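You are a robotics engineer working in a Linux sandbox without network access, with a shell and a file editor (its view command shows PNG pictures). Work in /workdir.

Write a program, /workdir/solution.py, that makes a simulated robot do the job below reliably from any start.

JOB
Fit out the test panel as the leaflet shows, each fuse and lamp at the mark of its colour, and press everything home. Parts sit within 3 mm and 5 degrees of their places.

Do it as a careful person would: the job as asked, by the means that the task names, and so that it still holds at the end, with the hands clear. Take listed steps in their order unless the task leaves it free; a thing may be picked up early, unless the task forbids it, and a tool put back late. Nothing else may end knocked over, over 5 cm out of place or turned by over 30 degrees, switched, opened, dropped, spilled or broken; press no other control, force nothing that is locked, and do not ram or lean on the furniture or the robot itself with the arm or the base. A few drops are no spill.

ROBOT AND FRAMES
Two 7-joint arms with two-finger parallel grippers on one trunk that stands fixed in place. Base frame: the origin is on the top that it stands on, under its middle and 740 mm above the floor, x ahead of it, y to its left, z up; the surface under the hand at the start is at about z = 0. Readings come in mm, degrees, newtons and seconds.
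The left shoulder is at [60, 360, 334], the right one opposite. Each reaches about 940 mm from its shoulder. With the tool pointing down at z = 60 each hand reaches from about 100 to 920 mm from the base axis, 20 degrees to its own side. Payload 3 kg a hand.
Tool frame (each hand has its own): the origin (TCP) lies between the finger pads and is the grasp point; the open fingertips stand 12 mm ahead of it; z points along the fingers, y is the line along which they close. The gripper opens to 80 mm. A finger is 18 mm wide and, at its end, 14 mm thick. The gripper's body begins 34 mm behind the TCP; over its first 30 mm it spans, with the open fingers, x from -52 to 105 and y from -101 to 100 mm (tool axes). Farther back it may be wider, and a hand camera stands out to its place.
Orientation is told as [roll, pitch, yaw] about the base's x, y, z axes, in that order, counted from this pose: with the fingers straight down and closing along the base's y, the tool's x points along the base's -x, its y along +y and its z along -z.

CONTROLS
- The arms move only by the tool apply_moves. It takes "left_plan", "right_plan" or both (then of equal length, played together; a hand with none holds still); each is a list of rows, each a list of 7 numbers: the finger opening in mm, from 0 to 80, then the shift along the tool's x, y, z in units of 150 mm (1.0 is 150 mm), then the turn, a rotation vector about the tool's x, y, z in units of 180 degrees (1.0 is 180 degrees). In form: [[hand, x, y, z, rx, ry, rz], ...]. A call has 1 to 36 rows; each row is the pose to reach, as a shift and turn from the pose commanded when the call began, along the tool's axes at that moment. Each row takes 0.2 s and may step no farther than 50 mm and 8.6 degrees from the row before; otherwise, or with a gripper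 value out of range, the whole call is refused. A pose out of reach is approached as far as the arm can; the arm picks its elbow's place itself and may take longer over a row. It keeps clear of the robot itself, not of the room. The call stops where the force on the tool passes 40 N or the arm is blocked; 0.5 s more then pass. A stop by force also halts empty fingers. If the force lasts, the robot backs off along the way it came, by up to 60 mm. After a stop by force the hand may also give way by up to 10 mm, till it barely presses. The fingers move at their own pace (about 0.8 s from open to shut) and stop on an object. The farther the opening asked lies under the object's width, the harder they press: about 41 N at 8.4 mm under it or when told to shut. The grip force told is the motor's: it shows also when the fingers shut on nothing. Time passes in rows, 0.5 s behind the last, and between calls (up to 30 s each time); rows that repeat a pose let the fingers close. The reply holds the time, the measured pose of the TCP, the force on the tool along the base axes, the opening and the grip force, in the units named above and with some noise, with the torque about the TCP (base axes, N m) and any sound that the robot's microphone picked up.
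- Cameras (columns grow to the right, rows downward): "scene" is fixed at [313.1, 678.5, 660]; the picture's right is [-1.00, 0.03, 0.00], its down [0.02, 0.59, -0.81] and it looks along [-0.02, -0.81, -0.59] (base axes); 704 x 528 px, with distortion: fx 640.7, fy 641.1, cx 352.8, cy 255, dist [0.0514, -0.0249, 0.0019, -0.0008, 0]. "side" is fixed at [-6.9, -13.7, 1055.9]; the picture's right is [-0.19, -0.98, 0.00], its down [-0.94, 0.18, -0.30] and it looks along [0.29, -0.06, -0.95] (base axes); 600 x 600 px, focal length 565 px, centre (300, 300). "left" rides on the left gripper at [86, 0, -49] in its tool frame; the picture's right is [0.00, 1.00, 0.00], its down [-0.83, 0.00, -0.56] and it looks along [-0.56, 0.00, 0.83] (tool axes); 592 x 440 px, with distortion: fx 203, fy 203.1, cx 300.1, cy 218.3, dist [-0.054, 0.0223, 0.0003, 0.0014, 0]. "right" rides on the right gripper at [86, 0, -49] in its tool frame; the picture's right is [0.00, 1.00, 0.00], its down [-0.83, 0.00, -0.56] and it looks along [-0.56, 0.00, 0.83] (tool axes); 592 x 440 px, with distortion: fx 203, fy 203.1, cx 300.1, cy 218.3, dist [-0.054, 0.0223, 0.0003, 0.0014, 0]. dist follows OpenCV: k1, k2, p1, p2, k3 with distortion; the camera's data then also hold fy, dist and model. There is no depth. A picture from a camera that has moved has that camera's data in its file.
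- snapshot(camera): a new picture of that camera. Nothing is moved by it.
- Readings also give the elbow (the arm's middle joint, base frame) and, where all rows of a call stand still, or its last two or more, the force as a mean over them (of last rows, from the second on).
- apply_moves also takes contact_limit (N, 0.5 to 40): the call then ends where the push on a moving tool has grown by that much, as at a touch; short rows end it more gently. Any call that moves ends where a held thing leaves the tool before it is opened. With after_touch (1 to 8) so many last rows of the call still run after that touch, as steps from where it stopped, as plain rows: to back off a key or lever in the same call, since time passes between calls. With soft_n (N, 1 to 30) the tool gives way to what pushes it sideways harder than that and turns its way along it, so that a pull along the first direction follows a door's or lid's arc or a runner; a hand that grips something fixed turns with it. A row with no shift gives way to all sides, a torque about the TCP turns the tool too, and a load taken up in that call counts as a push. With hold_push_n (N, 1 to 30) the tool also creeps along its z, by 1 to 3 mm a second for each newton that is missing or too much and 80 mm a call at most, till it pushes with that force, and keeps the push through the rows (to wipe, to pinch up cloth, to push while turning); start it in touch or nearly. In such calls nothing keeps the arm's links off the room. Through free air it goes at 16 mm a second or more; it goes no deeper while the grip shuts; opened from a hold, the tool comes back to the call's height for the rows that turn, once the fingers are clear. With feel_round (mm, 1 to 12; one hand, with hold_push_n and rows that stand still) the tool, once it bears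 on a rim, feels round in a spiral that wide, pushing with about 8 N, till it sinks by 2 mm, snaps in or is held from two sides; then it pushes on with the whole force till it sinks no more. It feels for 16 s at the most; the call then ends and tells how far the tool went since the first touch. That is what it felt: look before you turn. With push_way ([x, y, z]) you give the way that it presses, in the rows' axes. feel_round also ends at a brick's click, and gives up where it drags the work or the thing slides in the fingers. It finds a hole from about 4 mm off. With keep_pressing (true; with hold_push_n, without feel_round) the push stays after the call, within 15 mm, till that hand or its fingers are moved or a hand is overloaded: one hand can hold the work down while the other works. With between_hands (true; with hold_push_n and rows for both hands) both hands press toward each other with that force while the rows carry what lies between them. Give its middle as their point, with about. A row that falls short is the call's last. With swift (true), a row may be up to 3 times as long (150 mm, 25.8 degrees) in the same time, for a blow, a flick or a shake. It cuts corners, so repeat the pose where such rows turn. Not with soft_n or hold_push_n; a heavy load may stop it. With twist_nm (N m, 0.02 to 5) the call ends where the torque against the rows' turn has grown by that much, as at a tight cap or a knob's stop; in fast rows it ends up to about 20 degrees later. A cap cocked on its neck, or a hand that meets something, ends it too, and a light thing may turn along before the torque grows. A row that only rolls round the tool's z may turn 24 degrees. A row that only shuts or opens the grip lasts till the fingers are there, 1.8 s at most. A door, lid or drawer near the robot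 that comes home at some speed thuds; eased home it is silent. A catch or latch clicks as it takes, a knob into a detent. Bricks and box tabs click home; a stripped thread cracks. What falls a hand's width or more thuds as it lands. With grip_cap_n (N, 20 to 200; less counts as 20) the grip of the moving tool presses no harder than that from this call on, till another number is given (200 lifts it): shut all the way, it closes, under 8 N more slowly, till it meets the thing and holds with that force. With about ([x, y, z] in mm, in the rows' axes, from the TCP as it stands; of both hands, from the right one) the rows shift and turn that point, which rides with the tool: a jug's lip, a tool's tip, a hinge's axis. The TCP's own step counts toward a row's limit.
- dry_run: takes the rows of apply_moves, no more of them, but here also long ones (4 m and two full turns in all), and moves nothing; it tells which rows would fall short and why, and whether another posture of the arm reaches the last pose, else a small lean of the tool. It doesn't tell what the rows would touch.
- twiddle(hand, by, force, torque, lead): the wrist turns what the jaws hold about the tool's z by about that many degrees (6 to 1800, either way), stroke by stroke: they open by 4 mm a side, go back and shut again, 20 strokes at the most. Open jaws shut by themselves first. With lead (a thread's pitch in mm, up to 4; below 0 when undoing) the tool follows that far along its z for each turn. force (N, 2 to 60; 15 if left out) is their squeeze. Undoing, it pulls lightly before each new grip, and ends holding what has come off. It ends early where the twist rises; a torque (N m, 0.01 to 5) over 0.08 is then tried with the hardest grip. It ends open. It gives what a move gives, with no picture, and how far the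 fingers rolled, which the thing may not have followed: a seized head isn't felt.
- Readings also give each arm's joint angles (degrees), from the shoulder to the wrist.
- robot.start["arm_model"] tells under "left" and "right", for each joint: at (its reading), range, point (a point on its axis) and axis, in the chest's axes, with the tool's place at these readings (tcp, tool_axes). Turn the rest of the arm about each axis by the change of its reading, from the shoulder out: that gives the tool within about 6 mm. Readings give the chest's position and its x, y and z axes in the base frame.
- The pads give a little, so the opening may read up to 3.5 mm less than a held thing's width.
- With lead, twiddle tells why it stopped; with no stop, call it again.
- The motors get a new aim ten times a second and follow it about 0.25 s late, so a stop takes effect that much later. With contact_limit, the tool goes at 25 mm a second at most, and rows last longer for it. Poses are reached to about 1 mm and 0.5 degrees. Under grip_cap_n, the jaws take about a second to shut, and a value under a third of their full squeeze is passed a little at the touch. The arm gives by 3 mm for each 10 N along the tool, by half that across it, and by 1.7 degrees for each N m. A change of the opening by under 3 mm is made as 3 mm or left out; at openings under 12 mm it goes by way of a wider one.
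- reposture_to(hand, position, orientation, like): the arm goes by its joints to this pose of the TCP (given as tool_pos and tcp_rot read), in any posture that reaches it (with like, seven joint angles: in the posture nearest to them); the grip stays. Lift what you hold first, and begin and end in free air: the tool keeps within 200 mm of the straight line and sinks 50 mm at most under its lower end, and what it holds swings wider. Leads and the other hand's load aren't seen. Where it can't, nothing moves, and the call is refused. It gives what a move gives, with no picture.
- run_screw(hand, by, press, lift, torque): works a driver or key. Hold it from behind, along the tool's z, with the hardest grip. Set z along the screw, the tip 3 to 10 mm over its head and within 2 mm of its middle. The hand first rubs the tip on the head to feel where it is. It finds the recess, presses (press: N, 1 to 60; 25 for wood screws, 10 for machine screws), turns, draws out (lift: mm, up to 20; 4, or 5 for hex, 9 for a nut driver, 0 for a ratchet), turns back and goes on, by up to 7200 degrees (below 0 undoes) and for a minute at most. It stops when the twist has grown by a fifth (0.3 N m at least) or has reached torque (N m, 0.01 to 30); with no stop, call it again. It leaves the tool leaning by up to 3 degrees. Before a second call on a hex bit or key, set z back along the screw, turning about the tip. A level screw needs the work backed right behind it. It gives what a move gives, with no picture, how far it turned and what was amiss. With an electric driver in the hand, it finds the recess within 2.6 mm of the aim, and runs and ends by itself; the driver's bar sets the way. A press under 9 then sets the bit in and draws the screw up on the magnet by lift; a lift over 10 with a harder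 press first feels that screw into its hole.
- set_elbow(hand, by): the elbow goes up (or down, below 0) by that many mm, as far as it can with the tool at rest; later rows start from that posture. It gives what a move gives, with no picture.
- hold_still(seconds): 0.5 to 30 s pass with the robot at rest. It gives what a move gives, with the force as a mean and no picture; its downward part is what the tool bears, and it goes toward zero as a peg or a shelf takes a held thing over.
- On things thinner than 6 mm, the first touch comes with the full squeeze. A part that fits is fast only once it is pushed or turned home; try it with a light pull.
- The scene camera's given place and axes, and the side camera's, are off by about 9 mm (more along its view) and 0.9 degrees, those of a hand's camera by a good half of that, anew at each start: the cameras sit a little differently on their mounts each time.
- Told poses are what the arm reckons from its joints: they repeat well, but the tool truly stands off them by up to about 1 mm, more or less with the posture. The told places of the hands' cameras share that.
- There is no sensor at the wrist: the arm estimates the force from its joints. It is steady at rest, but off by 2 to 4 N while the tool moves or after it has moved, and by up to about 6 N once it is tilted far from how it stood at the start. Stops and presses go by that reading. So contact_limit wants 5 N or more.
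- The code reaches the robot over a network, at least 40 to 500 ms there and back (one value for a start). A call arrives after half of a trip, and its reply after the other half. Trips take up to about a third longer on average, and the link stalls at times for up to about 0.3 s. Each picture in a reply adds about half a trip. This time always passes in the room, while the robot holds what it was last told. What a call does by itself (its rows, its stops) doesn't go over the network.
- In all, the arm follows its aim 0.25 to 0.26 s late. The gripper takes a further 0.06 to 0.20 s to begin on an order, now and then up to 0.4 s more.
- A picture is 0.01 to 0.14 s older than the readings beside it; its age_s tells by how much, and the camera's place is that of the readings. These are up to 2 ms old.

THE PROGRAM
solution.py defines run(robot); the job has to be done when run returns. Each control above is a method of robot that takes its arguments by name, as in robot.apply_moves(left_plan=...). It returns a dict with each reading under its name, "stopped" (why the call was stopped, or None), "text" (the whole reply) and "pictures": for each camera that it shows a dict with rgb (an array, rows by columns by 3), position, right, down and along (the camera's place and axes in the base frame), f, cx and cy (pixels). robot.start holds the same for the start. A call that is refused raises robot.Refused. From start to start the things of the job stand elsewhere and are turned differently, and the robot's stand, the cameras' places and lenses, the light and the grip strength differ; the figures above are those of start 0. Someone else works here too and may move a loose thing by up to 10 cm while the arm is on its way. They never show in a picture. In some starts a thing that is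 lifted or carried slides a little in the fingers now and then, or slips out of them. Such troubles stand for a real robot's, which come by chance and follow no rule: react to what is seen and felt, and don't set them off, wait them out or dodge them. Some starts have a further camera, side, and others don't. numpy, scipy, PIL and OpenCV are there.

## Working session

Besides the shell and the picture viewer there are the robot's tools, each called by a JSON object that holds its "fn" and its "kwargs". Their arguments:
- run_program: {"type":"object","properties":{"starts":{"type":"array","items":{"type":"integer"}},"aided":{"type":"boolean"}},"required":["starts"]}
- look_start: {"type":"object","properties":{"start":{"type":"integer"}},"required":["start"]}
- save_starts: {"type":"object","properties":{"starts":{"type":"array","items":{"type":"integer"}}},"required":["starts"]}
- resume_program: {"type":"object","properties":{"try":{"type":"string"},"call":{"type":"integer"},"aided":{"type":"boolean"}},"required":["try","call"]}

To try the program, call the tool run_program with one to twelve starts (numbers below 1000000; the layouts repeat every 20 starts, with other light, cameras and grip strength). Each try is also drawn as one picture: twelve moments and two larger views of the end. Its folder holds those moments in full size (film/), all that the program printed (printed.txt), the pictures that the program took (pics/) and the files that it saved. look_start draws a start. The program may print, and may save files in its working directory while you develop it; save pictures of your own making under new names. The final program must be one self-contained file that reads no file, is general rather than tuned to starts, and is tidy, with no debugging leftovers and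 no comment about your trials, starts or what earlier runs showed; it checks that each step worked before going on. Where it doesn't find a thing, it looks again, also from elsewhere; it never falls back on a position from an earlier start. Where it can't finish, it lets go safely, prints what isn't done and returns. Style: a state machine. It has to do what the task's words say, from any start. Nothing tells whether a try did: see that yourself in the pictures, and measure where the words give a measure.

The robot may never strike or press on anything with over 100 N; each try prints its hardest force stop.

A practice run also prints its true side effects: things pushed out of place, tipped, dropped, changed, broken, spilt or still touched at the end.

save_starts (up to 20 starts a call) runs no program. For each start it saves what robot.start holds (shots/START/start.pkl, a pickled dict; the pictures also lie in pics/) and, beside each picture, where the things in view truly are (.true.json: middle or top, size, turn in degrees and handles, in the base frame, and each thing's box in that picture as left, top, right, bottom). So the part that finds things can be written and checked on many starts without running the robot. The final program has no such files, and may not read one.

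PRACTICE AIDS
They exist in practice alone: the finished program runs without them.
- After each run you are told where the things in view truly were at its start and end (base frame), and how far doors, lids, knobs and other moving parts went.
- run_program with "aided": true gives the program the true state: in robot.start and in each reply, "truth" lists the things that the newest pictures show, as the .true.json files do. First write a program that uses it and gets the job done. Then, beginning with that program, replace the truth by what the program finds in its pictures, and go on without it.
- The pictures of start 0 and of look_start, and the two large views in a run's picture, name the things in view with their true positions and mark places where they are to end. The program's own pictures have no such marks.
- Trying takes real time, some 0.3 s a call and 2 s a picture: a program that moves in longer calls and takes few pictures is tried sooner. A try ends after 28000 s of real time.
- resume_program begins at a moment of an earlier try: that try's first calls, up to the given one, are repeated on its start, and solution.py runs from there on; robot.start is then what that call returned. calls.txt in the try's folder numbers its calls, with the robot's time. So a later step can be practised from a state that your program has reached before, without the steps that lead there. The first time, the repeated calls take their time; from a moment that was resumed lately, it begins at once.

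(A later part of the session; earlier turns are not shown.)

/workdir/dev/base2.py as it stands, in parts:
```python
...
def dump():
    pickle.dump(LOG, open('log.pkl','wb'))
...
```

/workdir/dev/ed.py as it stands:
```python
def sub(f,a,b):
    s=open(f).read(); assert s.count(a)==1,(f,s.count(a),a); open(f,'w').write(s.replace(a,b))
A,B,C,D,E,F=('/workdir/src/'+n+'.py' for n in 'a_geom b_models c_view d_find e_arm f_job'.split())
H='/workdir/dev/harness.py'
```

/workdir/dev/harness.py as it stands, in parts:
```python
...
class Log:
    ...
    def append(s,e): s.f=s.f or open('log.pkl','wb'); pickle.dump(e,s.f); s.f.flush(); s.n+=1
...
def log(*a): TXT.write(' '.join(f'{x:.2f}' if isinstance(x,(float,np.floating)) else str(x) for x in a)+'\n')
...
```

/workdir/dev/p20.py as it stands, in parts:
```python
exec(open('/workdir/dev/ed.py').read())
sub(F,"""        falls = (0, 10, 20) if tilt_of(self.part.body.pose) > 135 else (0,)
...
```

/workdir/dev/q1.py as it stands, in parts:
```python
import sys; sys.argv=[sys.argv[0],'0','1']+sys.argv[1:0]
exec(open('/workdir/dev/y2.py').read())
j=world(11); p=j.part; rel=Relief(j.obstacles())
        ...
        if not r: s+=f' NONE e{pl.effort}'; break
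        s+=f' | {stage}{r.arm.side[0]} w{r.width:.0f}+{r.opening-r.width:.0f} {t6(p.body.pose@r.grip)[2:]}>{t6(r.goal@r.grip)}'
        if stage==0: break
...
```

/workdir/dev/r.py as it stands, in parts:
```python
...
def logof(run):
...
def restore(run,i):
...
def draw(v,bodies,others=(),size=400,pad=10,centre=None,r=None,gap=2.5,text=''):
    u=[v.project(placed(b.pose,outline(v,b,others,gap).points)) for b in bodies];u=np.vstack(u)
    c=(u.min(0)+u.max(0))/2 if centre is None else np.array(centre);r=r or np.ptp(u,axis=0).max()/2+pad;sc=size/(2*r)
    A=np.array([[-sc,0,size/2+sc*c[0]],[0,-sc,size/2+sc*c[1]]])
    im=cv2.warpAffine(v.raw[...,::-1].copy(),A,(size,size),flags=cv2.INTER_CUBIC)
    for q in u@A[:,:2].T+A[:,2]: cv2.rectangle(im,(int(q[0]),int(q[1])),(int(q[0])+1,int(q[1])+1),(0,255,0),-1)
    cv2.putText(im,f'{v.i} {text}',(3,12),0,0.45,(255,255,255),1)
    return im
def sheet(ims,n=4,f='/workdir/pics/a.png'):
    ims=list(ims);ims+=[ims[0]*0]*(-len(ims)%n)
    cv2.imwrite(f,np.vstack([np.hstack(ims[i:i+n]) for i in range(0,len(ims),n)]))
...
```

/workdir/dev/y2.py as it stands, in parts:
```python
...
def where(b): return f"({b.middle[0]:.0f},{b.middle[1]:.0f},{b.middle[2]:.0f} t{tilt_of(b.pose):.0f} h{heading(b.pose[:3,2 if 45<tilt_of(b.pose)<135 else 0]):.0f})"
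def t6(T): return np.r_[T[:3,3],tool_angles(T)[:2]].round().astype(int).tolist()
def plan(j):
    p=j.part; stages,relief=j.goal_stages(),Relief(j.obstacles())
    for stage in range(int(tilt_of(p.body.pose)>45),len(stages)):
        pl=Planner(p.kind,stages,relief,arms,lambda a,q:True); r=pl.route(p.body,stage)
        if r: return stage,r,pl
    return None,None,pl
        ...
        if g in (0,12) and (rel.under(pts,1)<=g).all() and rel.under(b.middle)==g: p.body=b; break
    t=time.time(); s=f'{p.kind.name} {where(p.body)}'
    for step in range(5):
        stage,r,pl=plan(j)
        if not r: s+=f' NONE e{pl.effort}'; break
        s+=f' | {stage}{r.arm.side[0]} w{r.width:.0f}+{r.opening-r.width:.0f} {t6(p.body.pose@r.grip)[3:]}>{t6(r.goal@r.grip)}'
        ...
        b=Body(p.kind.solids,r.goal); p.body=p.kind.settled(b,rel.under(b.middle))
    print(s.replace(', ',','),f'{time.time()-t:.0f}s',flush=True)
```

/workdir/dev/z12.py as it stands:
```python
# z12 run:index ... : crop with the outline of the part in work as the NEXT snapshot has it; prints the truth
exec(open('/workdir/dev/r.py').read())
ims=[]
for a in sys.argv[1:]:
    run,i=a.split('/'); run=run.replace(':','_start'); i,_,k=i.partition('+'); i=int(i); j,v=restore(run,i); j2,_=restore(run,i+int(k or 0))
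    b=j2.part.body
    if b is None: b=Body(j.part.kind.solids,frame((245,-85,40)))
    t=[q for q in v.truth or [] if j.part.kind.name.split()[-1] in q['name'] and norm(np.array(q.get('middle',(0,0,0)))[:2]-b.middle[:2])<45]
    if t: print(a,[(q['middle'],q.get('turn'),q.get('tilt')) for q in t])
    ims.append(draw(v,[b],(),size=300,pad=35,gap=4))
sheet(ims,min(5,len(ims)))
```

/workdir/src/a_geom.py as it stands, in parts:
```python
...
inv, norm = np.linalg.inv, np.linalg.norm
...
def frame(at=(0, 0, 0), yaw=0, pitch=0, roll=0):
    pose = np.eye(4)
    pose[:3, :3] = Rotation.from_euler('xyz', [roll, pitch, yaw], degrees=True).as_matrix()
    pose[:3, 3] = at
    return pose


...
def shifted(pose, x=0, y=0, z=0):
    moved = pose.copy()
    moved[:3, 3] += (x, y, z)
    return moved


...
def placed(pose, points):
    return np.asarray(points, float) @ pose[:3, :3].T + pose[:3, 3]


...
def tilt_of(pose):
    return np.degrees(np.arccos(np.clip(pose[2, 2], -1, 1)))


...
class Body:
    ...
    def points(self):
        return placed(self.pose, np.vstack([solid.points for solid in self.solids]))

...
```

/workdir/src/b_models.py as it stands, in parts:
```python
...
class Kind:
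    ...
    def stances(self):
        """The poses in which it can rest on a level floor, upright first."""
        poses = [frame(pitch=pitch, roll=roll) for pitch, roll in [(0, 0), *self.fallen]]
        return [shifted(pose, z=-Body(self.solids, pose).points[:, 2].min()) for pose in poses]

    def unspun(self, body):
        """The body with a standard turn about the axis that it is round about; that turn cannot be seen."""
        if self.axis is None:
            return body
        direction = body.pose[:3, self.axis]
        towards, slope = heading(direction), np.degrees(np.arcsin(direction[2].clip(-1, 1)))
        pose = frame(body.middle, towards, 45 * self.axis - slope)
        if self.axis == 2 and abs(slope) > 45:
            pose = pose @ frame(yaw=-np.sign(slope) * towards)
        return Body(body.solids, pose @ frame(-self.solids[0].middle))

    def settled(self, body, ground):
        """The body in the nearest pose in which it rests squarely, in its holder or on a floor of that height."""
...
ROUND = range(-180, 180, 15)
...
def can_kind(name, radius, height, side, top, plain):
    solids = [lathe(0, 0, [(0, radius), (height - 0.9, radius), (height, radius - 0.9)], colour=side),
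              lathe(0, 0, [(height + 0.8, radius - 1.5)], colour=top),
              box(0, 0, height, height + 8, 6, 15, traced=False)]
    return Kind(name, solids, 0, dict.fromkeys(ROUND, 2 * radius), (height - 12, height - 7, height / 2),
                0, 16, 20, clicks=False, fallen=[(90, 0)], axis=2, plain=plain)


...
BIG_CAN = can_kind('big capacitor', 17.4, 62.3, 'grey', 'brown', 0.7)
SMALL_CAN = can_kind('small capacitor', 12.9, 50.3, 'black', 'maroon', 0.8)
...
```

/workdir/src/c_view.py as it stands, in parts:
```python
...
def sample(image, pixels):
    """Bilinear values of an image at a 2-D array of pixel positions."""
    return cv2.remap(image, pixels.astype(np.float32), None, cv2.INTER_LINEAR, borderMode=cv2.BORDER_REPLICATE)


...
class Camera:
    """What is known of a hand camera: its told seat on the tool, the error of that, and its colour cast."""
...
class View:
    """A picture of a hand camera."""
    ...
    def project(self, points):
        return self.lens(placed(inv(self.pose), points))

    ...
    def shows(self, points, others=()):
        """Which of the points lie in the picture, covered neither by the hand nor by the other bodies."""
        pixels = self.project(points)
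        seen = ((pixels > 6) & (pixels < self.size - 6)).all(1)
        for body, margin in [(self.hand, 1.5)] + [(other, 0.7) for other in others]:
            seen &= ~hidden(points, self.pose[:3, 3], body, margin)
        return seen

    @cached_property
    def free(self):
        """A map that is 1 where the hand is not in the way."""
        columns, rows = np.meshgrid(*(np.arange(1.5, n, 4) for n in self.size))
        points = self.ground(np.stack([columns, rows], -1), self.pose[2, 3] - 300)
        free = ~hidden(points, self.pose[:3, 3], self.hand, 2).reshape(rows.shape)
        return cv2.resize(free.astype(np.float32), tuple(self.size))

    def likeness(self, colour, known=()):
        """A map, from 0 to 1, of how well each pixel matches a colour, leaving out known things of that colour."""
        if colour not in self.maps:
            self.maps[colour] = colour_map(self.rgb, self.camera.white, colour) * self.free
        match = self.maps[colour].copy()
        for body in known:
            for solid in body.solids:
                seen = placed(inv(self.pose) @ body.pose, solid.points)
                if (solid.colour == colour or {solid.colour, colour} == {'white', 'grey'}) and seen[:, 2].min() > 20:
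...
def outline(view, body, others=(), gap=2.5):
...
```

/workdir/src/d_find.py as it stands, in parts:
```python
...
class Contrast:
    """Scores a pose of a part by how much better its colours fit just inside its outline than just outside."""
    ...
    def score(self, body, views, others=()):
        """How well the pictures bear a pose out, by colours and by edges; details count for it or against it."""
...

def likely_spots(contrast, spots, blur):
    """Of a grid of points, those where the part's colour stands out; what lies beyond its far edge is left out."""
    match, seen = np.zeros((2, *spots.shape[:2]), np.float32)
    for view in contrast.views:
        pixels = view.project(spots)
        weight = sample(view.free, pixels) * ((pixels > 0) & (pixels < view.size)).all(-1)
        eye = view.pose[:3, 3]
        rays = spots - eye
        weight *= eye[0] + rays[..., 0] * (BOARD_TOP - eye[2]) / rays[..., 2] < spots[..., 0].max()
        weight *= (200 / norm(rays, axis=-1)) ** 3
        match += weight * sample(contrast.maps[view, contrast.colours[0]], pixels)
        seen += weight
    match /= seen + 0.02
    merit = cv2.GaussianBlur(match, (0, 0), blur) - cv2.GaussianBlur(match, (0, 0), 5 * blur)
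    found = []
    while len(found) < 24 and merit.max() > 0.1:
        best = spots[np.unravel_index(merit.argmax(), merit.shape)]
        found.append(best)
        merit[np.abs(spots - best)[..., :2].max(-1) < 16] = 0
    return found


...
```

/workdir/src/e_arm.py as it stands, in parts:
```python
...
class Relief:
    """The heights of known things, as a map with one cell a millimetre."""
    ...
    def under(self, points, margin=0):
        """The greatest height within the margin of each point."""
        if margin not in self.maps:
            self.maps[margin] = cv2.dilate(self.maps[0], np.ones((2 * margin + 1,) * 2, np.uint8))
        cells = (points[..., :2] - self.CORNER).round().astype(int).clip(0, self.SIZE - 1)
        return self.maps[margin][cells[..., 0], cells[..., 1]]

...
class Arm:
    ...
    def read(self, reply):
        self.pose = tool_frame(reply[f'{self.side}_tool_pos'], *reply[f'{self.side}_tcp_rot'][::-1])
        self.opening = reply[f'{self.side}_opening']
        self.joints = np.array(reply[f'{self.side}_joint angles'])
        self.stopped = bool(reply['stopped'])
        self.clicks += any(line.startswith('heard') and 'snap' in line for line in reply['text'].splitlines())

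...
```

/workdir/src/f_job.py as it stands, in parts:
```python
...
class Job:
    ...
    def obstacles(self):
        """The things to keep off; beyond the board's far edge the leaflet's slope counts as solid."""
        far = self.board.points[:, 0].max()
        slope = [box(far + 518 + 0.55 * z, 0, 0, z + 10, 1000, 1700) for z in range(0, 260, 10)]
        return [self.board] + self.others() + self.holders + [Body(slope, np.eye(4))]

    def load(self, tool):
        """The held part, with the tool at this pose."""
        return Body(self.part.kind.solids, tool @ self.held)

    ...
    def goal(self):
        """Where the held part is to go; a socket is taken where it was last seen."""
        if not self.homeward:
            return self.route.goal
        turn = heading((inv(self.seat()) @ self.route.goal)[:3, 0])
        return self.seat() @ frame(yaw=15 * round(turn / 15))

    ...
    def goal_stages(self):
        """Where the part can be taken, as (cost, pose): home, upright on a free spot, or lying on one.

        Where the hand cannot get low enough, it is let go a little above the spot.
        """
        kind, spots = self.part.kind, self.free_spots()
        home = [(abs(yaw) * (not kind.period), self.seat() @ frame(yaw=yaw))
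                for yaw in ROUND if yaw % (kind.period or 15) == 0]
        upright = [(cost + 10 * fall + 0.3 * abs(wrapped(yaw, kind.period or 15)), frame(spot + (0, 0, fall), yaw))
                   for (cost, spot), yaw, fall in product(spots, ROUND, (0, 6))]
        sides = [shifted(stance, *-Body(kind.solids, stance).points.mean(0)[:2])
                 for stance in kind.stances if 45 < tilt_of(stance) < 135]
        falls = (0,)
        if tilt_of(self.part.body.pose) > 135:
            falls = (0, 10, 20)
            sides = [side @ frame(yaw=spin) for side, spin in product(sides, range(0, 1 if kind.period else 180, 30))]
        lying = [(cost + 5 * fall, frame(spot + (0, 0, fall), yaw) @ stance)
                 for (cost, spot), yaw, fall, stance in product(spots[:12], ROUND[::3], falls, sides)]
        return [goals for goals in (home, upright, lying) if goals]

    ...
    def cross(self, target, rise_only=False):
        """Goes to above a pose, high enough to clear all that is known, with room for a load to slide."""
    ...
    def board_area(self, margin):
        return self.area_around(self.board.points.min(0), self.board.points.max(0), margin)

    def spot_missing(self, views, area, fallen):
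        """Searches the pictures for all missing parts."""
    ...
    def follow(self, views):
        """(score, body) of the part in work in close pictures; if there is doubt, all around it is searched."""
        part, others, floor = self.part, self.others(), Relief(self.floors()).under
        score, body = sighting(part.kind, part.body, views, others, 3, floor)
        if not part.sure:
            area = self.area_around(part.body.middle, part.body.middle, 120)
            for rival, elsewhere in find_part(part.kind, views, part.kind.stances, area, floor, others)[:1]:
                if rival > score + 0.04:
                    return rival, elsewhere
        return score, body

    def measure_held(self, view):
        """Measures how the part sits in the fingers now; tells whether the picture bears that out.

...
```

```bash
cd /workdir; cat dev/lg.sh dev/ev.sh; awk '/## small capacitor dropped/{c++} c>=1' runs/030_start6/log.txt | grep -E "^##|pic|follow|route|found|lose|taken|held|off_seat|push_n|panel" | sed -e 's/ J \[.*\] *\(.*\)$/ \1/' | cut -c1-170 | sed -n 1,90p
```

```text
#!/bin/bash
# lg.sh run 'pattern' nth count
f=$(ls -d /workdir/runs/$1*)/log.txt
n=$(grep -n -E "$2" $f | sed -n "${3:-1}p" | cut -d: -f1)
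tail -n +$n $f | grep -v -E "^ +(cpu|dry)" | sed -E "s/ J \[[^]]*\]//; s/stopped in row ([0-9]+) \([a-z]+ hand\): the force on the tool changed.*/TOUCH\1/; s/\{'contact_limit': ([0-9]+)\}/c\1/; s/'hold_push_n': /push/; s/'soft_n': /s/; s/ +/ /g; s/ call [0-9]+//; s/\[ /[/g; s/\.00//; s/np.float64//g; s/array//g" | awk '/^ pic/{p=$2; next} /^ (held|follow|panel)/{print p":"$0; next} {print}' | cut -c1-${5:-150} | head -${4:-40}
#!/bin/bash
# ev.sh run 'from pattern' nth count : events only
f=/workdir/runs/$1/log.txt
n=$(grep -n -E "$2" $f | sed -n "${3:-1}p" | cut -d: -f1)
tail -n +$n $f | grep -E "^ +(pic|route|follow|found|lose|taken|held|INJECT|REPOST|GIVEUP)|^##.*(set_down|put_back|dropped|release)|short|stopped|blocked" | sed -E "s/ J \[[^]]*\]//; s/np.float64//g; s/array//g; s/stopped in row ([0-9]+) \([a-z]+ hand\): the force on the tool changed.*/TOUCH\1/; s/\{'contact_limit': ([0-9]+)\}/c\1/; s/ +/ /g; s/\[ /[/g; s/\.,/,/g; s/\.\]/]/g; s/, /,/g; s/ t [0-9.]+ call.*//" | grep -v "^ dry" | awk '/^ pic/{p=$2; next} /^ (held|follow|taken)/{print p":"$0; next} {print}' | cut -c1-${5:-150} | head -${4:-40}
## small capacitor dropped t 873.40 call 572
## small capacitor plan t 875.10 call 573
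## small capacitor search t 875.10 call 573
     pic 167
     pic 168
     pic 169
   found small capacitor (413,-358,24 t90 h-130)
## small capacitor plan t 880.10 call 579
   route (413,-358,24 t90 h-130) stage 1 dry 6 effort 991 ('right', 26, 40, array([ 417., -353.,   27.,   50.,  -20.,    0.]), array([ 422., -488.,   37., -120.,   70.,  
## small capacitor approach t 880.10 call 585
     pic 170
     pic 171
     pic 172
   follow 3 (423,-346,24 t90 h49) off 15.80 score 0.81
## small capacitor plan t 894.30 call 593
   route (423,-346,24 t90 h49) stage 1 dry 6 effort 1273 ('right', 26, 40, array([ 414., -356.,   29., -131.,  -20.,    0.]), array([ 421., -490.,   38., -120.,   70.,   
## small capacitor approach t 894.30 call 599
     pic 173
   follow 1 (423,-347,24 t90 h50) off 0.72 score 0.64
## small capacitor grasp t 908.00 call 603
     pic 174
## small capacitor plan t 914.90 call 607
   route (423,-347,24 t90 h50) stage 1 dry 6 effort 1313 ('right', 26, 40, array([ 415., -356.,   29., -130.,  -20.,    0.]), array([ 421., -490.,   38., -120.,   70.,   
## small capacitor approach t 914.90 call 613
     pic 175
     pic 176
     pic 177
   follow 3 (422,-346,23 t88 h49~) off 1.52 score 0.64
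     pic 178
     pic 179
     pic 180
   follow 3 (422,-346,23 t88 h50~) off 0.29 score 0.60
## small capacitor grasp t 935.40 call 629
     pic 181
   off_seat [133.1 -45.2  88.3] sup 0.33
   taken score 0.26
## small capacitor lift t 942.20 call 633
     pic 182
   held False [  20.4   -0.1   -5.6 -125.3    0.4  129.1]
## small capacitor carry t 945.20 call 636
## small capacitor set_down t 950.20 call 637
     pic 183
   held True [  -5.1    0.5  -23.9   -0.7   -0.3 -180. ]
## small capacitor plan t 968.90 call 646
   route (423,-486,50 t0 h0~) stage 0 dry 3 effort 128 ('right', 26, 40, array([ 423., -486.,   55.,   -0.,   15.,   -0.]), array([ 339., -242.,   73.,    0.,   15.,   -0
## small capacitor approach t 968.90 call 649
     pic 184
     pic 185
     pic 186
   follow 3 (421,-488,52 t1 h0~) off 3.32 score 0.66
     pic 187
     pic 188
     pic 189
   follow 3 (421,-488,52 t0 h0~) off 0.20 score 0.67
## small capacitor grasp t 984.90 call 662
     pic 190
   off_seat [259.2 -16.7   0.4] sup 0.64
   taken score 0.59
## small capacitor lift t 992.80 call 667
     pic 191
   held True [  0.8   0.8 -38.5  -0.4  -1.    0. ]
## small capacitor carry t 996.20 call 670
## small capacitor align t 999.80 call 671
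     pic 192
   held True [  0.1   1.3 -38.5   0.2   0.1  -0.1]
   panel True [ 280.4 -119.1   35.1   -0.1] seat [ 338.2 -241.2   35.1]
     pic 193
   held True [  0.3   1.1 -38.5  -0.1  -0.2  -0.1]
   panel True [ 280.5 -119.    35.    -0.1] seat [ 338.2 -241.1   35. ]
## small capacitor press t 1006.80 call 675
     mv 677 r 14 {'hold_push_n': 20, 'soft_n': 3} [ 339.1 -241.9   80.6] [ 0.  15.1 -0.4] F [-1.8 -1.7 18.6] w 25.20 
   off_seat [1.1 7.1 0.4] sup 0.22
     mv 678 r 6 {'hold_push_n': 5, 'soft_n': 3} [ 338.3 -242.1   80.7] [ 0.2 15.1 -0.4] F [1.8 1.3 3.3] w 25.20 
     mv 680 r 3 {'hold_push_n': 20, 'feel_round': 3} [ 335.1 -244.1   80.4] [ 0.3 17.4  0.7] F [6.2 6.2 3.9] w 25.20 
     mv 681 r 14 {'hold_push_n': 23, 'soft_n': 3} [ 337.3 -242.5   80.2] [-2.5 20.6  0.6] F [ 0.3  2.  24.4] w 25.20 
   off_seat [1.4 6.6 5.7] sup 0.22
     mv 682 r 6 {'hold_push_n': 5, 'soft_n': 3} [ 336.9 -242.2   80.3] [-2.8 20.9  0.4] F [1.  0.7 6.6] w 25.20 
     mv 684 r 3 {'hold_push_n': 20, 'feel_round': 3} [ 333.6 -243.3   80.3] [-4.5 22.9 -0.5] F [ 1.6 -2.3  8.9] w 25.30 
     mv 685 r 14 {'hold_push_n': 26, 'soft_n': 3} [ 334.  -243.1   80.1] [-4.7 23.  -1.1] F [-1.6 -2.2 25.5] w 25.30 
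   off_seat [5.  6.5 8.8] sup 0.22
     mv 686 r 6 {'hold_push_n': 5, 'soft_n': 3} [ 333.5 -243.2   80.3] [-4.6 22.8 -1. ] F [ 2.3 -0.8  2.8] w 25.30 
## small capacitor align t 1063.90 call 687
     pic 194
   held True [  1.1   1.  -38.1  -0.2  -2.2  -0.1]
   panel False [ 280.5 -119.    35.    -0.1] seat [ 338.2 -241.1   35. ]
## small capacitor find_panel_again t 1063.90 call 688
     pic 195
     pic 196
     pic 197
## small capacitor carry t 1072.30 call 695
```

```bash
cd /workdir; python dev/z12.py 030:6/167+3 030:6/168+2 030:6/170+3 030:6/171+2 030:6/172+1 030:6/174 030:6/181 030:6/184+3 030:6/185+2 030:6/190 | cut -c1-200
```

```text
(no output)
```

View /workdir/pics/a.png

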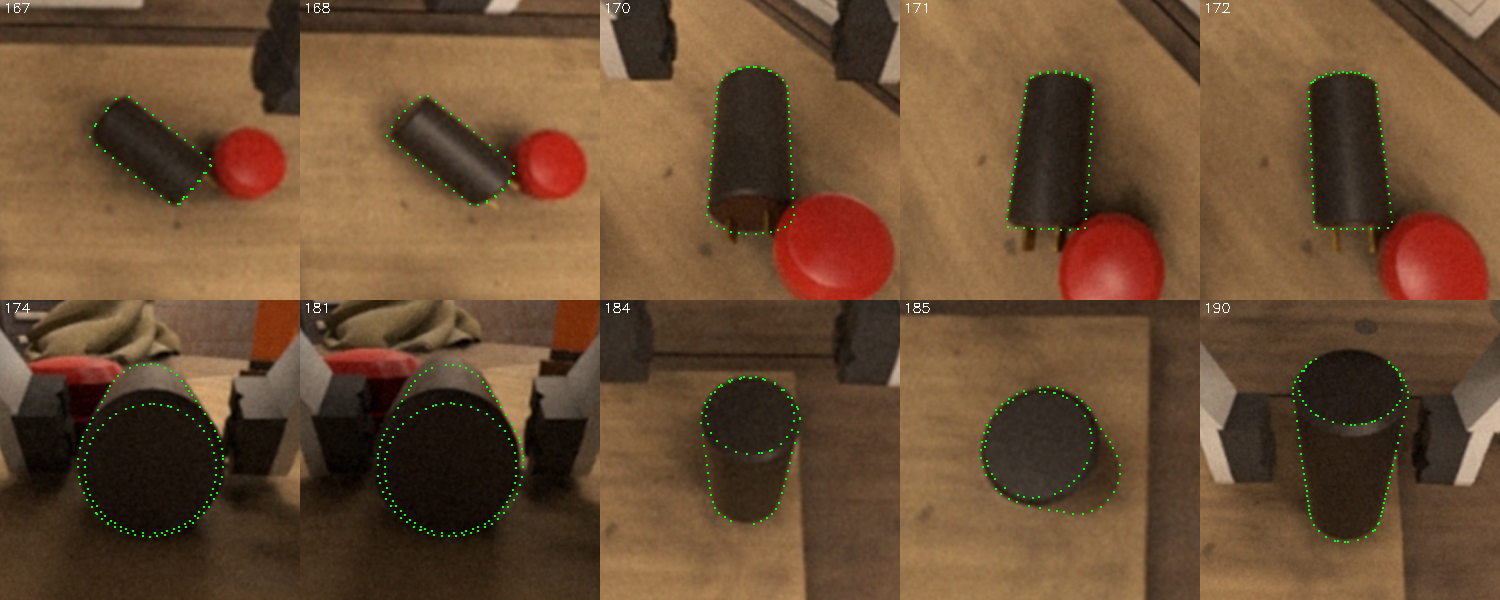

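```bash
cd /workdir; cat > dev/q3.py <<'EOF'
exec(open('/workdir/dev/r.py').read())
import os
cases=[]
for d in sorted(glob.glob('/workdir/runs/0[23][0-9]_start*')):
    run=os.path.basename(d)
    if run[:3]<'020' or not os.path.exists(d+'/log.pkl'): continue
    t=open(d+'/log.txt').read()
    if not any('capacitor' in l and ' t9' in l or 'capacitor' in l and ' t8' in l for l in t.split('\n') if 'found' in l): continue
    L=logof(run); grp=[]
    for i,(tag,r) in enumerate(L):
        if 'capacitor approach' in tag and r.get('job'):
            s=r['job']; pose=s['parts'][s['part']][0]
            if pose is not None and 60<tilt_of(pose)<120:
                if grp and (grp[-1][1] != pose).any() and len(grp)!=3: grp=[]
                grp.append((i,pose))
                if len(grp)==3:
                    try:
                        j,_=restore(run,i+1)
                        if j.part.body and 'capac' in j.part.kind.name and 60<tilt_of(j.part.body.pose)<120:
                            views=[restore(run,k)[1] for k,_ in grp]
                            cases.append((run,grp[0][0],j.part.kind.name,j.part.body.pose,[(L[k][1]['pictures'],L[k][1]['job']['cams'],L[k][1]['job']['opening']) for k,_ in grp]))
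                    except Exception as e: print(run,i,e)
                    grp=[]
pickle.dump(cases,open('/workdir/dev/caps.pkl','wb')); print(len(cases),[(c[0],c[1],c[2][:3]) for c in cases])
EOF
python dev/q3.py
```

```text
38 [('020_start2', 253, 'big'), ('020_start2', 256, 'big'), ('020_start2', 259, 'big'), ('028_start14', 333, 'big'), ('028_start21', 158, 'sma'), ('028_start21', 161, 'sma'), ('028_start21', 164, 'sma'), ('028_start21', 167, 'sma'), ('028_start21', 170, 'sma'), ('028_start21', 173, 'sma'), ('028_start21', 177, 'sma'), ('028_start21', 181, 'sma'), ('028_start21', 185, 'sma'), ('028_start21', 189, 'sma'), ('028_start21', 193, 'sma'), ('028_start21', 197, 'sma'), ('028_start21', 201, 'sma'), ('028_start21', 204, 'sma'), ('028_start21', 208, 'sma'), ('028_start21', 212, 'sma'), ('028_start21', 216, 'sma'), ('028_start21', 220, 'sma'), ('028_start21', 224, 'sma'), ('028_start31', 195, 'sma'), ('028_start31', 202, 'sma'), ('028_start47', 226, 'big'), ('028_start47', 229, 'big'), ('028_start47', 235, 'big'), ('028_start47', 238, 'big'), ('030_start22', 214, 'big'), ('030_start22', 223, 'big'), ('030_start22', 238, 'big'), ('030_start22', 247, 'big'), ('030_start22', 250, 'big'), ('030_start22', 253, 'big'), ('030_start6', 170, 'sma'), ('030_start6', 175, 'sma'), ('030_start6', 178, 'sma')]
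```

```bash
cd /workdir; cat > dev/q4.py <<'EOF'
exec(open('/workdir/dev/r.py').read())
cases=pickle.load(open('/workdir/dev/caps.pkl','rb'))
keep={('020_start2',253),('028_start14',333),('028_start21',158),('028_start21',204),('028_start31',195),('028_start31',202),('028_start47',226),('028_start47',235),('030_start6',170),('030_start6',175)}
ims=[]
def pins(body,views):
    top=body.solids[0].points[:,2].max(); out=[]
    for v in views:
        axis=body.pose[:3,2]; c=placed(body.pose,[(0,0,top+z) for z in (3,4,5,6)])
        side=np.cross(axis,c[1]-v.pose[:3,3]); side/=norm(side)
        pts=c[:,None]+np.arange(-9,9.1,.5)[:,None]*side
        prof=sample(v.rgb,v.project(pts)).mean(0)
        vis=v.shows(pts.reshape(-1,3),[body]).mean()
        g=prof[4:-4]-(prof[8:]+prof[:-8])/2
        out.append((round(float(np.abs(g).mean()/prof.mean()*100),1),round(float(vis),1)))
    return out
for run,i,name,pose,pics in cases:
    if (run,i) not in keep: continue
    kind=BIG_CAN if 'big' in name else SMALL_CAN; views=[]
    for p,cams,op in pics:
        side,p=list(p.items())[0]; v=View(p,Camera(*cams[side]),op); v.raw=p['rgb']; v.i=i; views.append(v)
    b=Body(kind.solids,pose); f=kind.unspun(Body(kind.solids,pose@frame((0,0,2*kind.solids[0].points[:,2].max()/2),pitch=180)))
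    C=Contrast(kind.solids,views,())
    print(run,i,name[:3],round(C.score(b,views),2),round(C.score(f,views),2),pins(b,views),pins(f,views))
    ims+=[draw(v,[b],(),size=200,pad=20,gap=6) for v in views]
sheet(ims,6)
EOF
python dev/q4.py
```

```text
020_start2 253 big 0.1 0.09 [(2.0, 0.1), (2.0, 0.1), (2.1, 0.1)] [(1.8, 0.0), (2.0, 0.0), (1.9, 0.0)]
028_start14 333 big 0.42 0.39 [(2.6, 0.0), (3.0, 0.0), (2.7, 0.0)] [(1.9, 0.1), (2.6, 0.1), (2.3, 0.1)]
028_start21 158 sma 0.47 0.46 [(22.5, 0.2), (25.5, 0.2), (24.1, 0.2)] [(12.7, 0.0), (12.7, 0.0), (17.7, 0.1)]
028_start21 204 sma 0.44 0.42 [(22.1, 0.2), (23.3, 0.2), (23.7, 0.1)] [(23.3, 0.2), (18.2, 0.1), (23.8, 0.2)]
028_start31 195 sma 0.66 0.61 [(15.7, 0.1), (10.2, 0.0), (14.8, 0.1)] [(1.8, 0.0), (1.8, 0.0), (2.1, 0.0)]
028_start31 202 sma 0.51 0.27 [(11.7, 0.1), (13.2, 0.0), (13.8, 0.0)] [(2.0, 0.0), (5.6, 0.0), (13.4, 0.0)]
028_start47 226 big 0.57 0.4 [(7.0, 0.1), (8.9, 0.1), (11.5, 0.1)] [(3.5, 0.0), (6.2, 0.0), (1.5, 0.0)]
028_start47 235 big 0.65 0.43 [(14.1, 0.1), (17.7, 0.0), (16.8, 0.0)] [(1.6, 0.0), (1.1, 0.0), (6.2, 0.0)]
030_start6 170 sma 0.62 0.55 [(3.2, 0.0), (2.8, 0.0), (2.7, 0.0)] [(22.0, 0.1), (25.4, 0.1), (11.6, 0.1)]
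030_start6 175 sma 0.56 0.55 [(5.7, 0.1), (1.5, 0.1), (1.2, 0.1)] [(9.8, 0.0), (6.0, 0.0), (18.8, 0.0)]
```

View /workdir/pics/a.png

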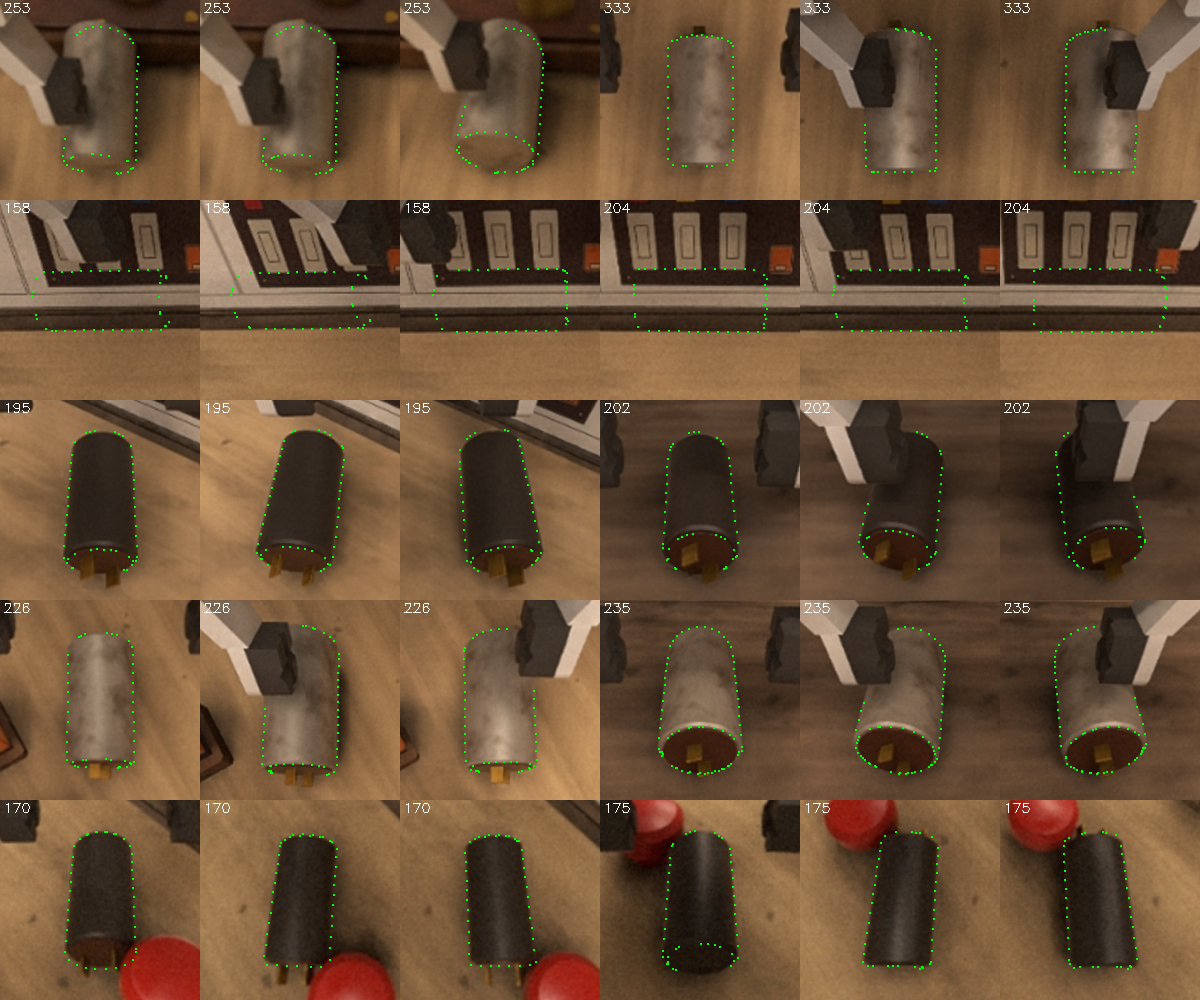

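```bash
cd /workdir; cat > dev/p21.py <<'EOF'
exec(open('/workdir/dev/ed.py').read())
sub(B,"fallen=[(90, 0)], axis=2, plain=plain)","fallen=[(90, 0), (180, 0)], axis=2, plain=plain)")
sub(D,'''def likely_spots(''','''def right_way_round(can, views):
    """A lying capacitor, turned end for end if need be: just beyond its top the terminals show as fine stripes."""
    height = can.solids[0].points[:, 2].max()

    def stripes(pose, view):
        axis = placed(pose, [(0, 0, height + z) for z in range(3, 7)])
        sight = (view.pose[:3, 3] - axis[0]) / norm(view.pose[:3, 3] - axis[0])
        across = np.cross(pose[:3, 2], sight)
        points = axis[:, None] + np.outer(np.arange(-9, 9.1, 0.5), across / norm(across))
        profile = sample(view.rgb, view.project(points)).mean(0)
        ripple = np.abs(profile[4:-4] - (profile[8:] + profile[:-8]) / 2).mean() / profile.mean()
        return min(ripple - 0.055, 0.04) * (pose[:3, 2] @ sight > -0.2 and view.shows(axis).all())

    poses = (can.pose, can.pose @ frame((0, 0, height), pitch=180))
    return Body(can.solids, max(poses, key=lambda pose: sum(stripes(pose, view) for view in views)), can.level)


def likely_spots(''')
sub(F,"""                if rival > score + 0.04:
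                    return rival, elsewhere
        return score, body
""","""                if rival > score + 0.04:
                    score, body = rival, elsewhere
        if part.kind in (BIG_CAN, SMALL_CAN) and len(views) > 1 and 45 < tilt_of(body.pose) < 135:
            body = part.kind.unspun(right_way_round(body, views))
        return score, body
""")
sub(B,"""        return Body(body.solids, pose @ frame(-self.solids[0].middle))
""","""        return Body(body.solids, pose @ frame(-self.solids[0].middle), body.level)
""")
EOF
python dev/p21.py; cat >> dev/q4.py <<'EOF'
for run,i,name,pose,pics in cases:
    kind=BIG_CAN if 'big' in name else SMALL_CAN; views=[]
    for p,cams,op in pics:
        side,p=list(p.items())[0]; views.append(View(p,Camera(*cams[side]),op))
    if run in('028_start21','030_start22'): continue
    b=Body(kind.solids,pose); print(run,i,'flip' if right_way_round(b,views).pose is not pose else 'keep',end='; ')
EOF
python dev/q4.py | tail -1; grep -n "unspun" src/*.py
```

```text
020_start2 253 flip; 020_start2 256 flip; 020_start2 259 flip; 028_start14 333 keep; 028_start31 195 keep; 028_start31 202 keep; 028_start47 226 keep; 028_start47 229 keep; 028_start47 235 keep; 028_start47 238 keep; 030_start6 170 flip; 030_start6 175 flip; 030_start6 178 flip; src/b_models.py:85:    def unspun(self, body):
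src/b_models.py:98:        body, choices = self.unspun(body), []
src/d_find.py:74:               (score - 0.06 - 0.15 * sunk, kind.unspun(leaning)), key=lambda entry: entry[0])
src/f_job.py:222:        part.body, part.sure, self.held = part.kind.unspun(self.load(arm.pose)), False, None
src/f_job.py:293:            body = part.kind.unspun(right_way_round(body, views))
```

```bash
cd /workdir; dev/ev.sh 030_start22 '## fuse cover plan' 1 42 170
```

```text
 route (400,160,33 t0 h180) stage 0 dry 3 effort 128 ('left',34,48,([400,160,43,-0,15,-0]),([241,-114,68,0,15,0]))
61: follow 1 (400,160,33 t0 h180) off 0.22 score 1.05
62: taken score 0.92
63: held True [-0.2 -0.2 -32.1 0. -0.2 180. ]
 INJECT carry 7 9
## fuse cover dropped
 found fuse cover (255,-51,65 t92 h90~)
 route (255,-51,65 t92 h90~) stage 1 dry 6 effort 921 ('left',73,80,([257,-38,70,-80,-25,-25]),([354,386,35,90,65,0]))
70: follow 3 (257,-67,54 t98 h-79~) off 19.85 score 0.36
 lose fuse cover 0.33
 found fuse cover None
 found fuse cover None
 found fuse cover None
 GIVEUP
 route (400,225,33 t0 h0) stage 0 dry 3 effort 128 ('left',34,48,([400,225,43,0,15,0]),([241,-56,68,0,15,0]))
92: follow 1 (400,225,33 t0 h0) off 0.32 score 1.05
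93: taken score 0.93
94: held True [-1.1 -0.1 -32.8 0.1 0. 0.1]
 INJECT carry 4 10
## fuse cover dropped
 found fuse cover (242,127,36 t177 h-49~)
 route (242,127,36 t177 h-49~) stage 1 dry 0 effort 1776 None
 route (242,127,36 t177 h-49~) stage 2 dry 2 effort 2185 None
 lose fuse cover 0.16
 found fuse cover (242,127,47 t4 h131~)
 route (399,95,35 t0 h0~) stage 0 dry 3 effort 128 ('left',34,48,([399,95,45,0,15,-0]),([240,2,68,0,15,0]))
104: follow 3 (400,95,33 t0 h0) off 2.15 score 0.94
105: follow 1 (400,95,33 t0 h0) off 0.22 score 1.05
106: taken score 0.93
107: held True [-0.1 -0.1 -32.3 0.1 0.1 -0.1]
108: held True [-0.1 -0.3 -32.2 -0.2 0.2 -0. ]
 INJECT align 1 5
## fuse cover dropped
 found fuse cover (240,2,58 t0 h-0~)
 route (240,2,58 t0 h-0~) stage 0 dry 2 effort 88 ('left',34,48,([240,2,69,-0,15,1]),([240,2,68,0,15,0]))
115: follow 3 (240,2,58 t1 h-0~) off 0.36 score 0.79
 mv 341 l 9 c10 [240.3 1.5 79.4] [0.5 14.2 -0.1] F [-1. 0. -2] w 47.50 TOUCH8
 route (240,2,58 t1 h-0~) stage 0 dry 4 effort 90 ('right',34,48,([240,2,69,-0,14,0]),([240,2,68,0,15,0]))
118: follow 3 (240,4,58 t1 h-0~) off 2.06 score 0.79
121: follow 3 (240,4,57 t1 h-0~) off 0.44 score 0.75
122: taken score 0.85
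 mv 365 r 2 c6 [240.1 3. 68. ] [-0.3 14.6 -0.1] F [0.4 -0.7 2.8] w 34.00 TOUCH2
```

```bash
cd /workdir; python dev/z12.py 030:22/65+3 030:22/66+2 030:22/68 030:22/69 030:22/70 030:22/96+4 030:22/97+3 030:22/99+3 030:22/100+2 030:22/101+1 | cut -c1-150
```

```text
(no output)
```

View /workdir/pics/a.png

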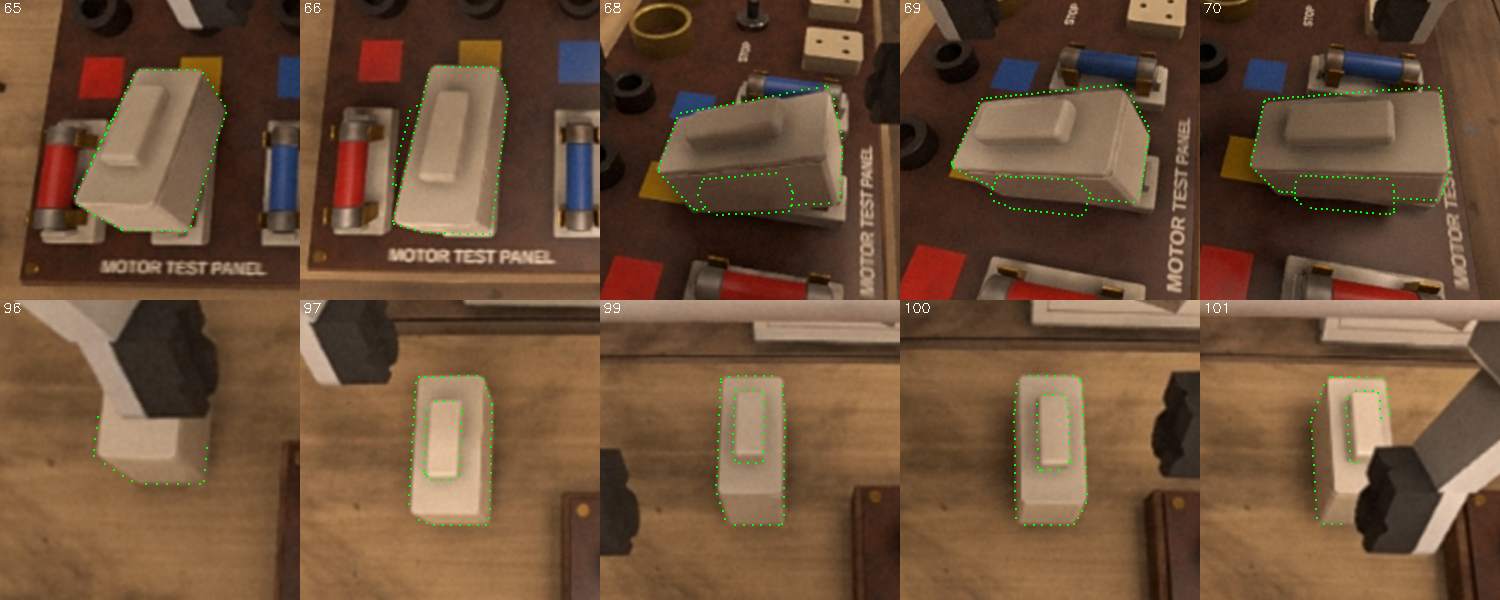

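```bash
cd /workdir; grep -n -E "pic (9[5-9]|10[0-3])$|found fuse cover|^## fuse cover (search|plan)" runs/030_start22/log.txt | sed -n 14,40p | cut -c1-80 | tr '\n' ';'; cat > dev/q5.py <<'EOF'
exec(open('/workdir/dev/r.py').read())
# q5 run x y z i j k : crops round a point
run=sys.argv[1].replace(':','_start'); P=np.array(sys.argv[2:5],float); ims=[]
for i in map(int,sys.argv[5:]):
    j,v=restore(run,i); c=v.project(P[None])[0]; r=v.focal[0]*70/norm(P-v.pose[:3,3])
    ims.append(draw(v,[j.panel],(),size=300,centre=c,r=r,gap=6))
sheet(ims,min(5,len(ims)))
EOF
python dev/q5.py 030:22 250 129 33 95 96 97 98 99
```

```text
481:## fuse cover plan t 411.50 call 267;509:     pic 95;514:## fuse cover plan t 448.10 call 282;516:## fuse cover search t 448.10 call 282;519:     pic 96;521:     pic 97;523:     pic 98;524:   found fuse cover (242,127,36 t177 h-49~);526:## fuse cover plan t 453.50 call 289;537:## fuse cover plan t 473.20 call 293;539:## fuse cover search t 473.20 call 293;541:     pic 99;543:     pic 100;545:     pic 101;546:   found fuse cover (242,127,47 t4 h131~);548:## fuse cover plan t 479.00 call 299;556:     pic 102;558:     pic 103;595:## fuse cover plan t 527.90 call 323;597:## fuse cover search t 527.90 call 323;605:   found fuse cover (240,2,58 t0 h-0~);607:## fuse cover plan t 533.30 call 330;627:## fuse cover plan t 573.80 call 342;677:## fuse cover plan t 623.00 call 370;693:## fuse cover plan t 631.30 call 380;702:## fuse cover plan t 651.50 call 382;704:## fuse cover search t 651.50 call 382;
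```

View /workdir/pics/a.png

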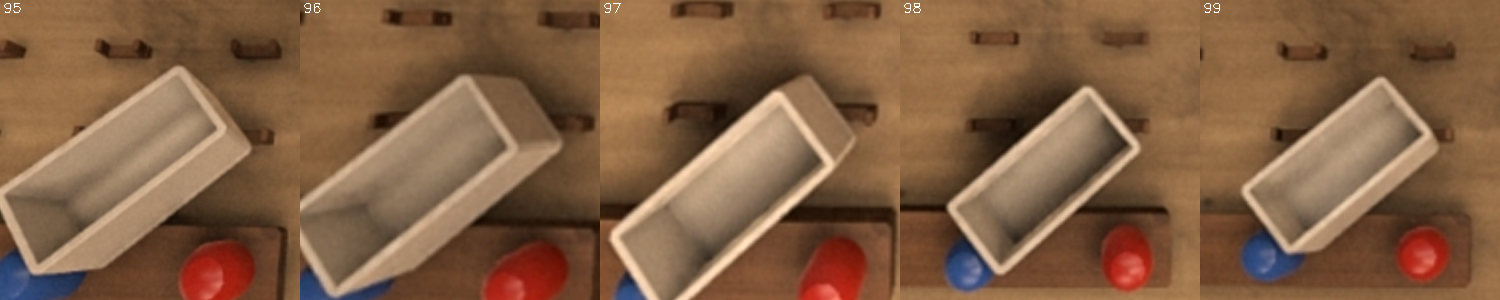

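```bash
cd /workdir; cat > dev/p22.py <<'EOF'
exec(open('/workdir/dev/ed.py').read())
sub(F,'''        """Where the part can be taken, as (cost, pose): home, upright on a free spot, or lying on one.
''','''        """Where the part can be taken, as (cost, pose): home, or a free spot, there upright, lying or upside down.
''')
sub(F,"""        sides = [shifted(stance, *-Body(kind.solids, stance).points.mean(0)[:2])
                 for stance in kind.stances if 45 < tilt_of(stance) < 135]
        falls = (0,)
        if tilt_of(self.part.body.pose) > 135:
            falls = (0, 10, 20)
""","""        stances = [shifted(stance, *-Body(kind.solids, stance).points.mean(0)[:2]) for stance in kind.stances]
        sides, falls, upended = [stance for stance in stances if 45 < tilt_of(stance) < 135], (0,), []
        if tilt_of(self.part.body.pose) > 135:
            falls = (0, 10, 20)
            upended = [(cost, frame(spot, yaw) @ stances[-1]) for (cost, spot), yaw in product(spots[:12], ROUND[::3])]
""")
sub(F,"(home, upright, lying) if goals]","(home, upright, lying, upended) if goals]")
sub(B,'''    def unspun(self, body):''','''    @cached_property
    def twins(self):
        """Turns about its middle after which a box-shaped part has much the same outline."""
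        size, middle = np.ptp(self.solids[0].points, axis=0), self.solids[0].middle
        turns = [frame(middle, *turn.as_euler('xyz', degrees=True)[::-1]) for turn in Rotation.create_group('O')]
        return [turn @ frame(-middle) for turn in turns if self.axis is None and np.trace(turn) < 3.5
                and np.abs(np.abs(turn[:3, :3]) @ size - size).max() < 3]

    def unspun(self, body):''')
EOF
cat > dev/q6.py <<'EOF'
import sys; a=sys.argv[1:]; sys.argv=[sys.argv[0],'0','1']
exec(open('/workdir/dev/y2.py').read())
for c in a:
    run,i=c.split('/'); j,v=restore(run.replace(':','_start'),int(i)); p=j.part
    if not p.body:
        views=[restore(run.replace(':','_start'),k)[1] for k in range(int(i)-2,int(i)+1)]; j.spot_missing(views,j.board_area(100),True)
    rel=Relief(j.obstacles())
    t=time.time(); s=f'{p.kind.name} {where(p.body)}'
    for step in range(6):
        stage,r,pl=plan(j)
        if not r: s+=f' NONE e{pl.effort}'; break
        s+=f' | {stage}{r.arm.side[0]} w{r.width:.0f}+{r.opening-r.width:.0f} {t6(p.body.pose@r.grip)[2:]}>{t6(r.goal@r.grip)}'
        if stage==0: break
        b=Body(p.kind.solids,r.goal); p.body=p.kind.settled(b,rel.under(b.middle))
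    print(s.replace(', ',','),f'{time.time()-t:.0f}s',flush=True)
EOF
grep -n -B8 -A12 "found blue lamp (291" runs/030_start6/log.txt | grep -E "pic|route|found" | head
```

```text
772-     pic 113
774-     pic 114
776-     pic 115
777:   found blue lamp (291,-47,45 t90 h-72)
780-   route (291,-47,45 t90 h-72) stage 1 dry 0 effort 69 None
781-   route (291,-47,45 t90 h-72) stage 2 dry 0 effort 135 None
```

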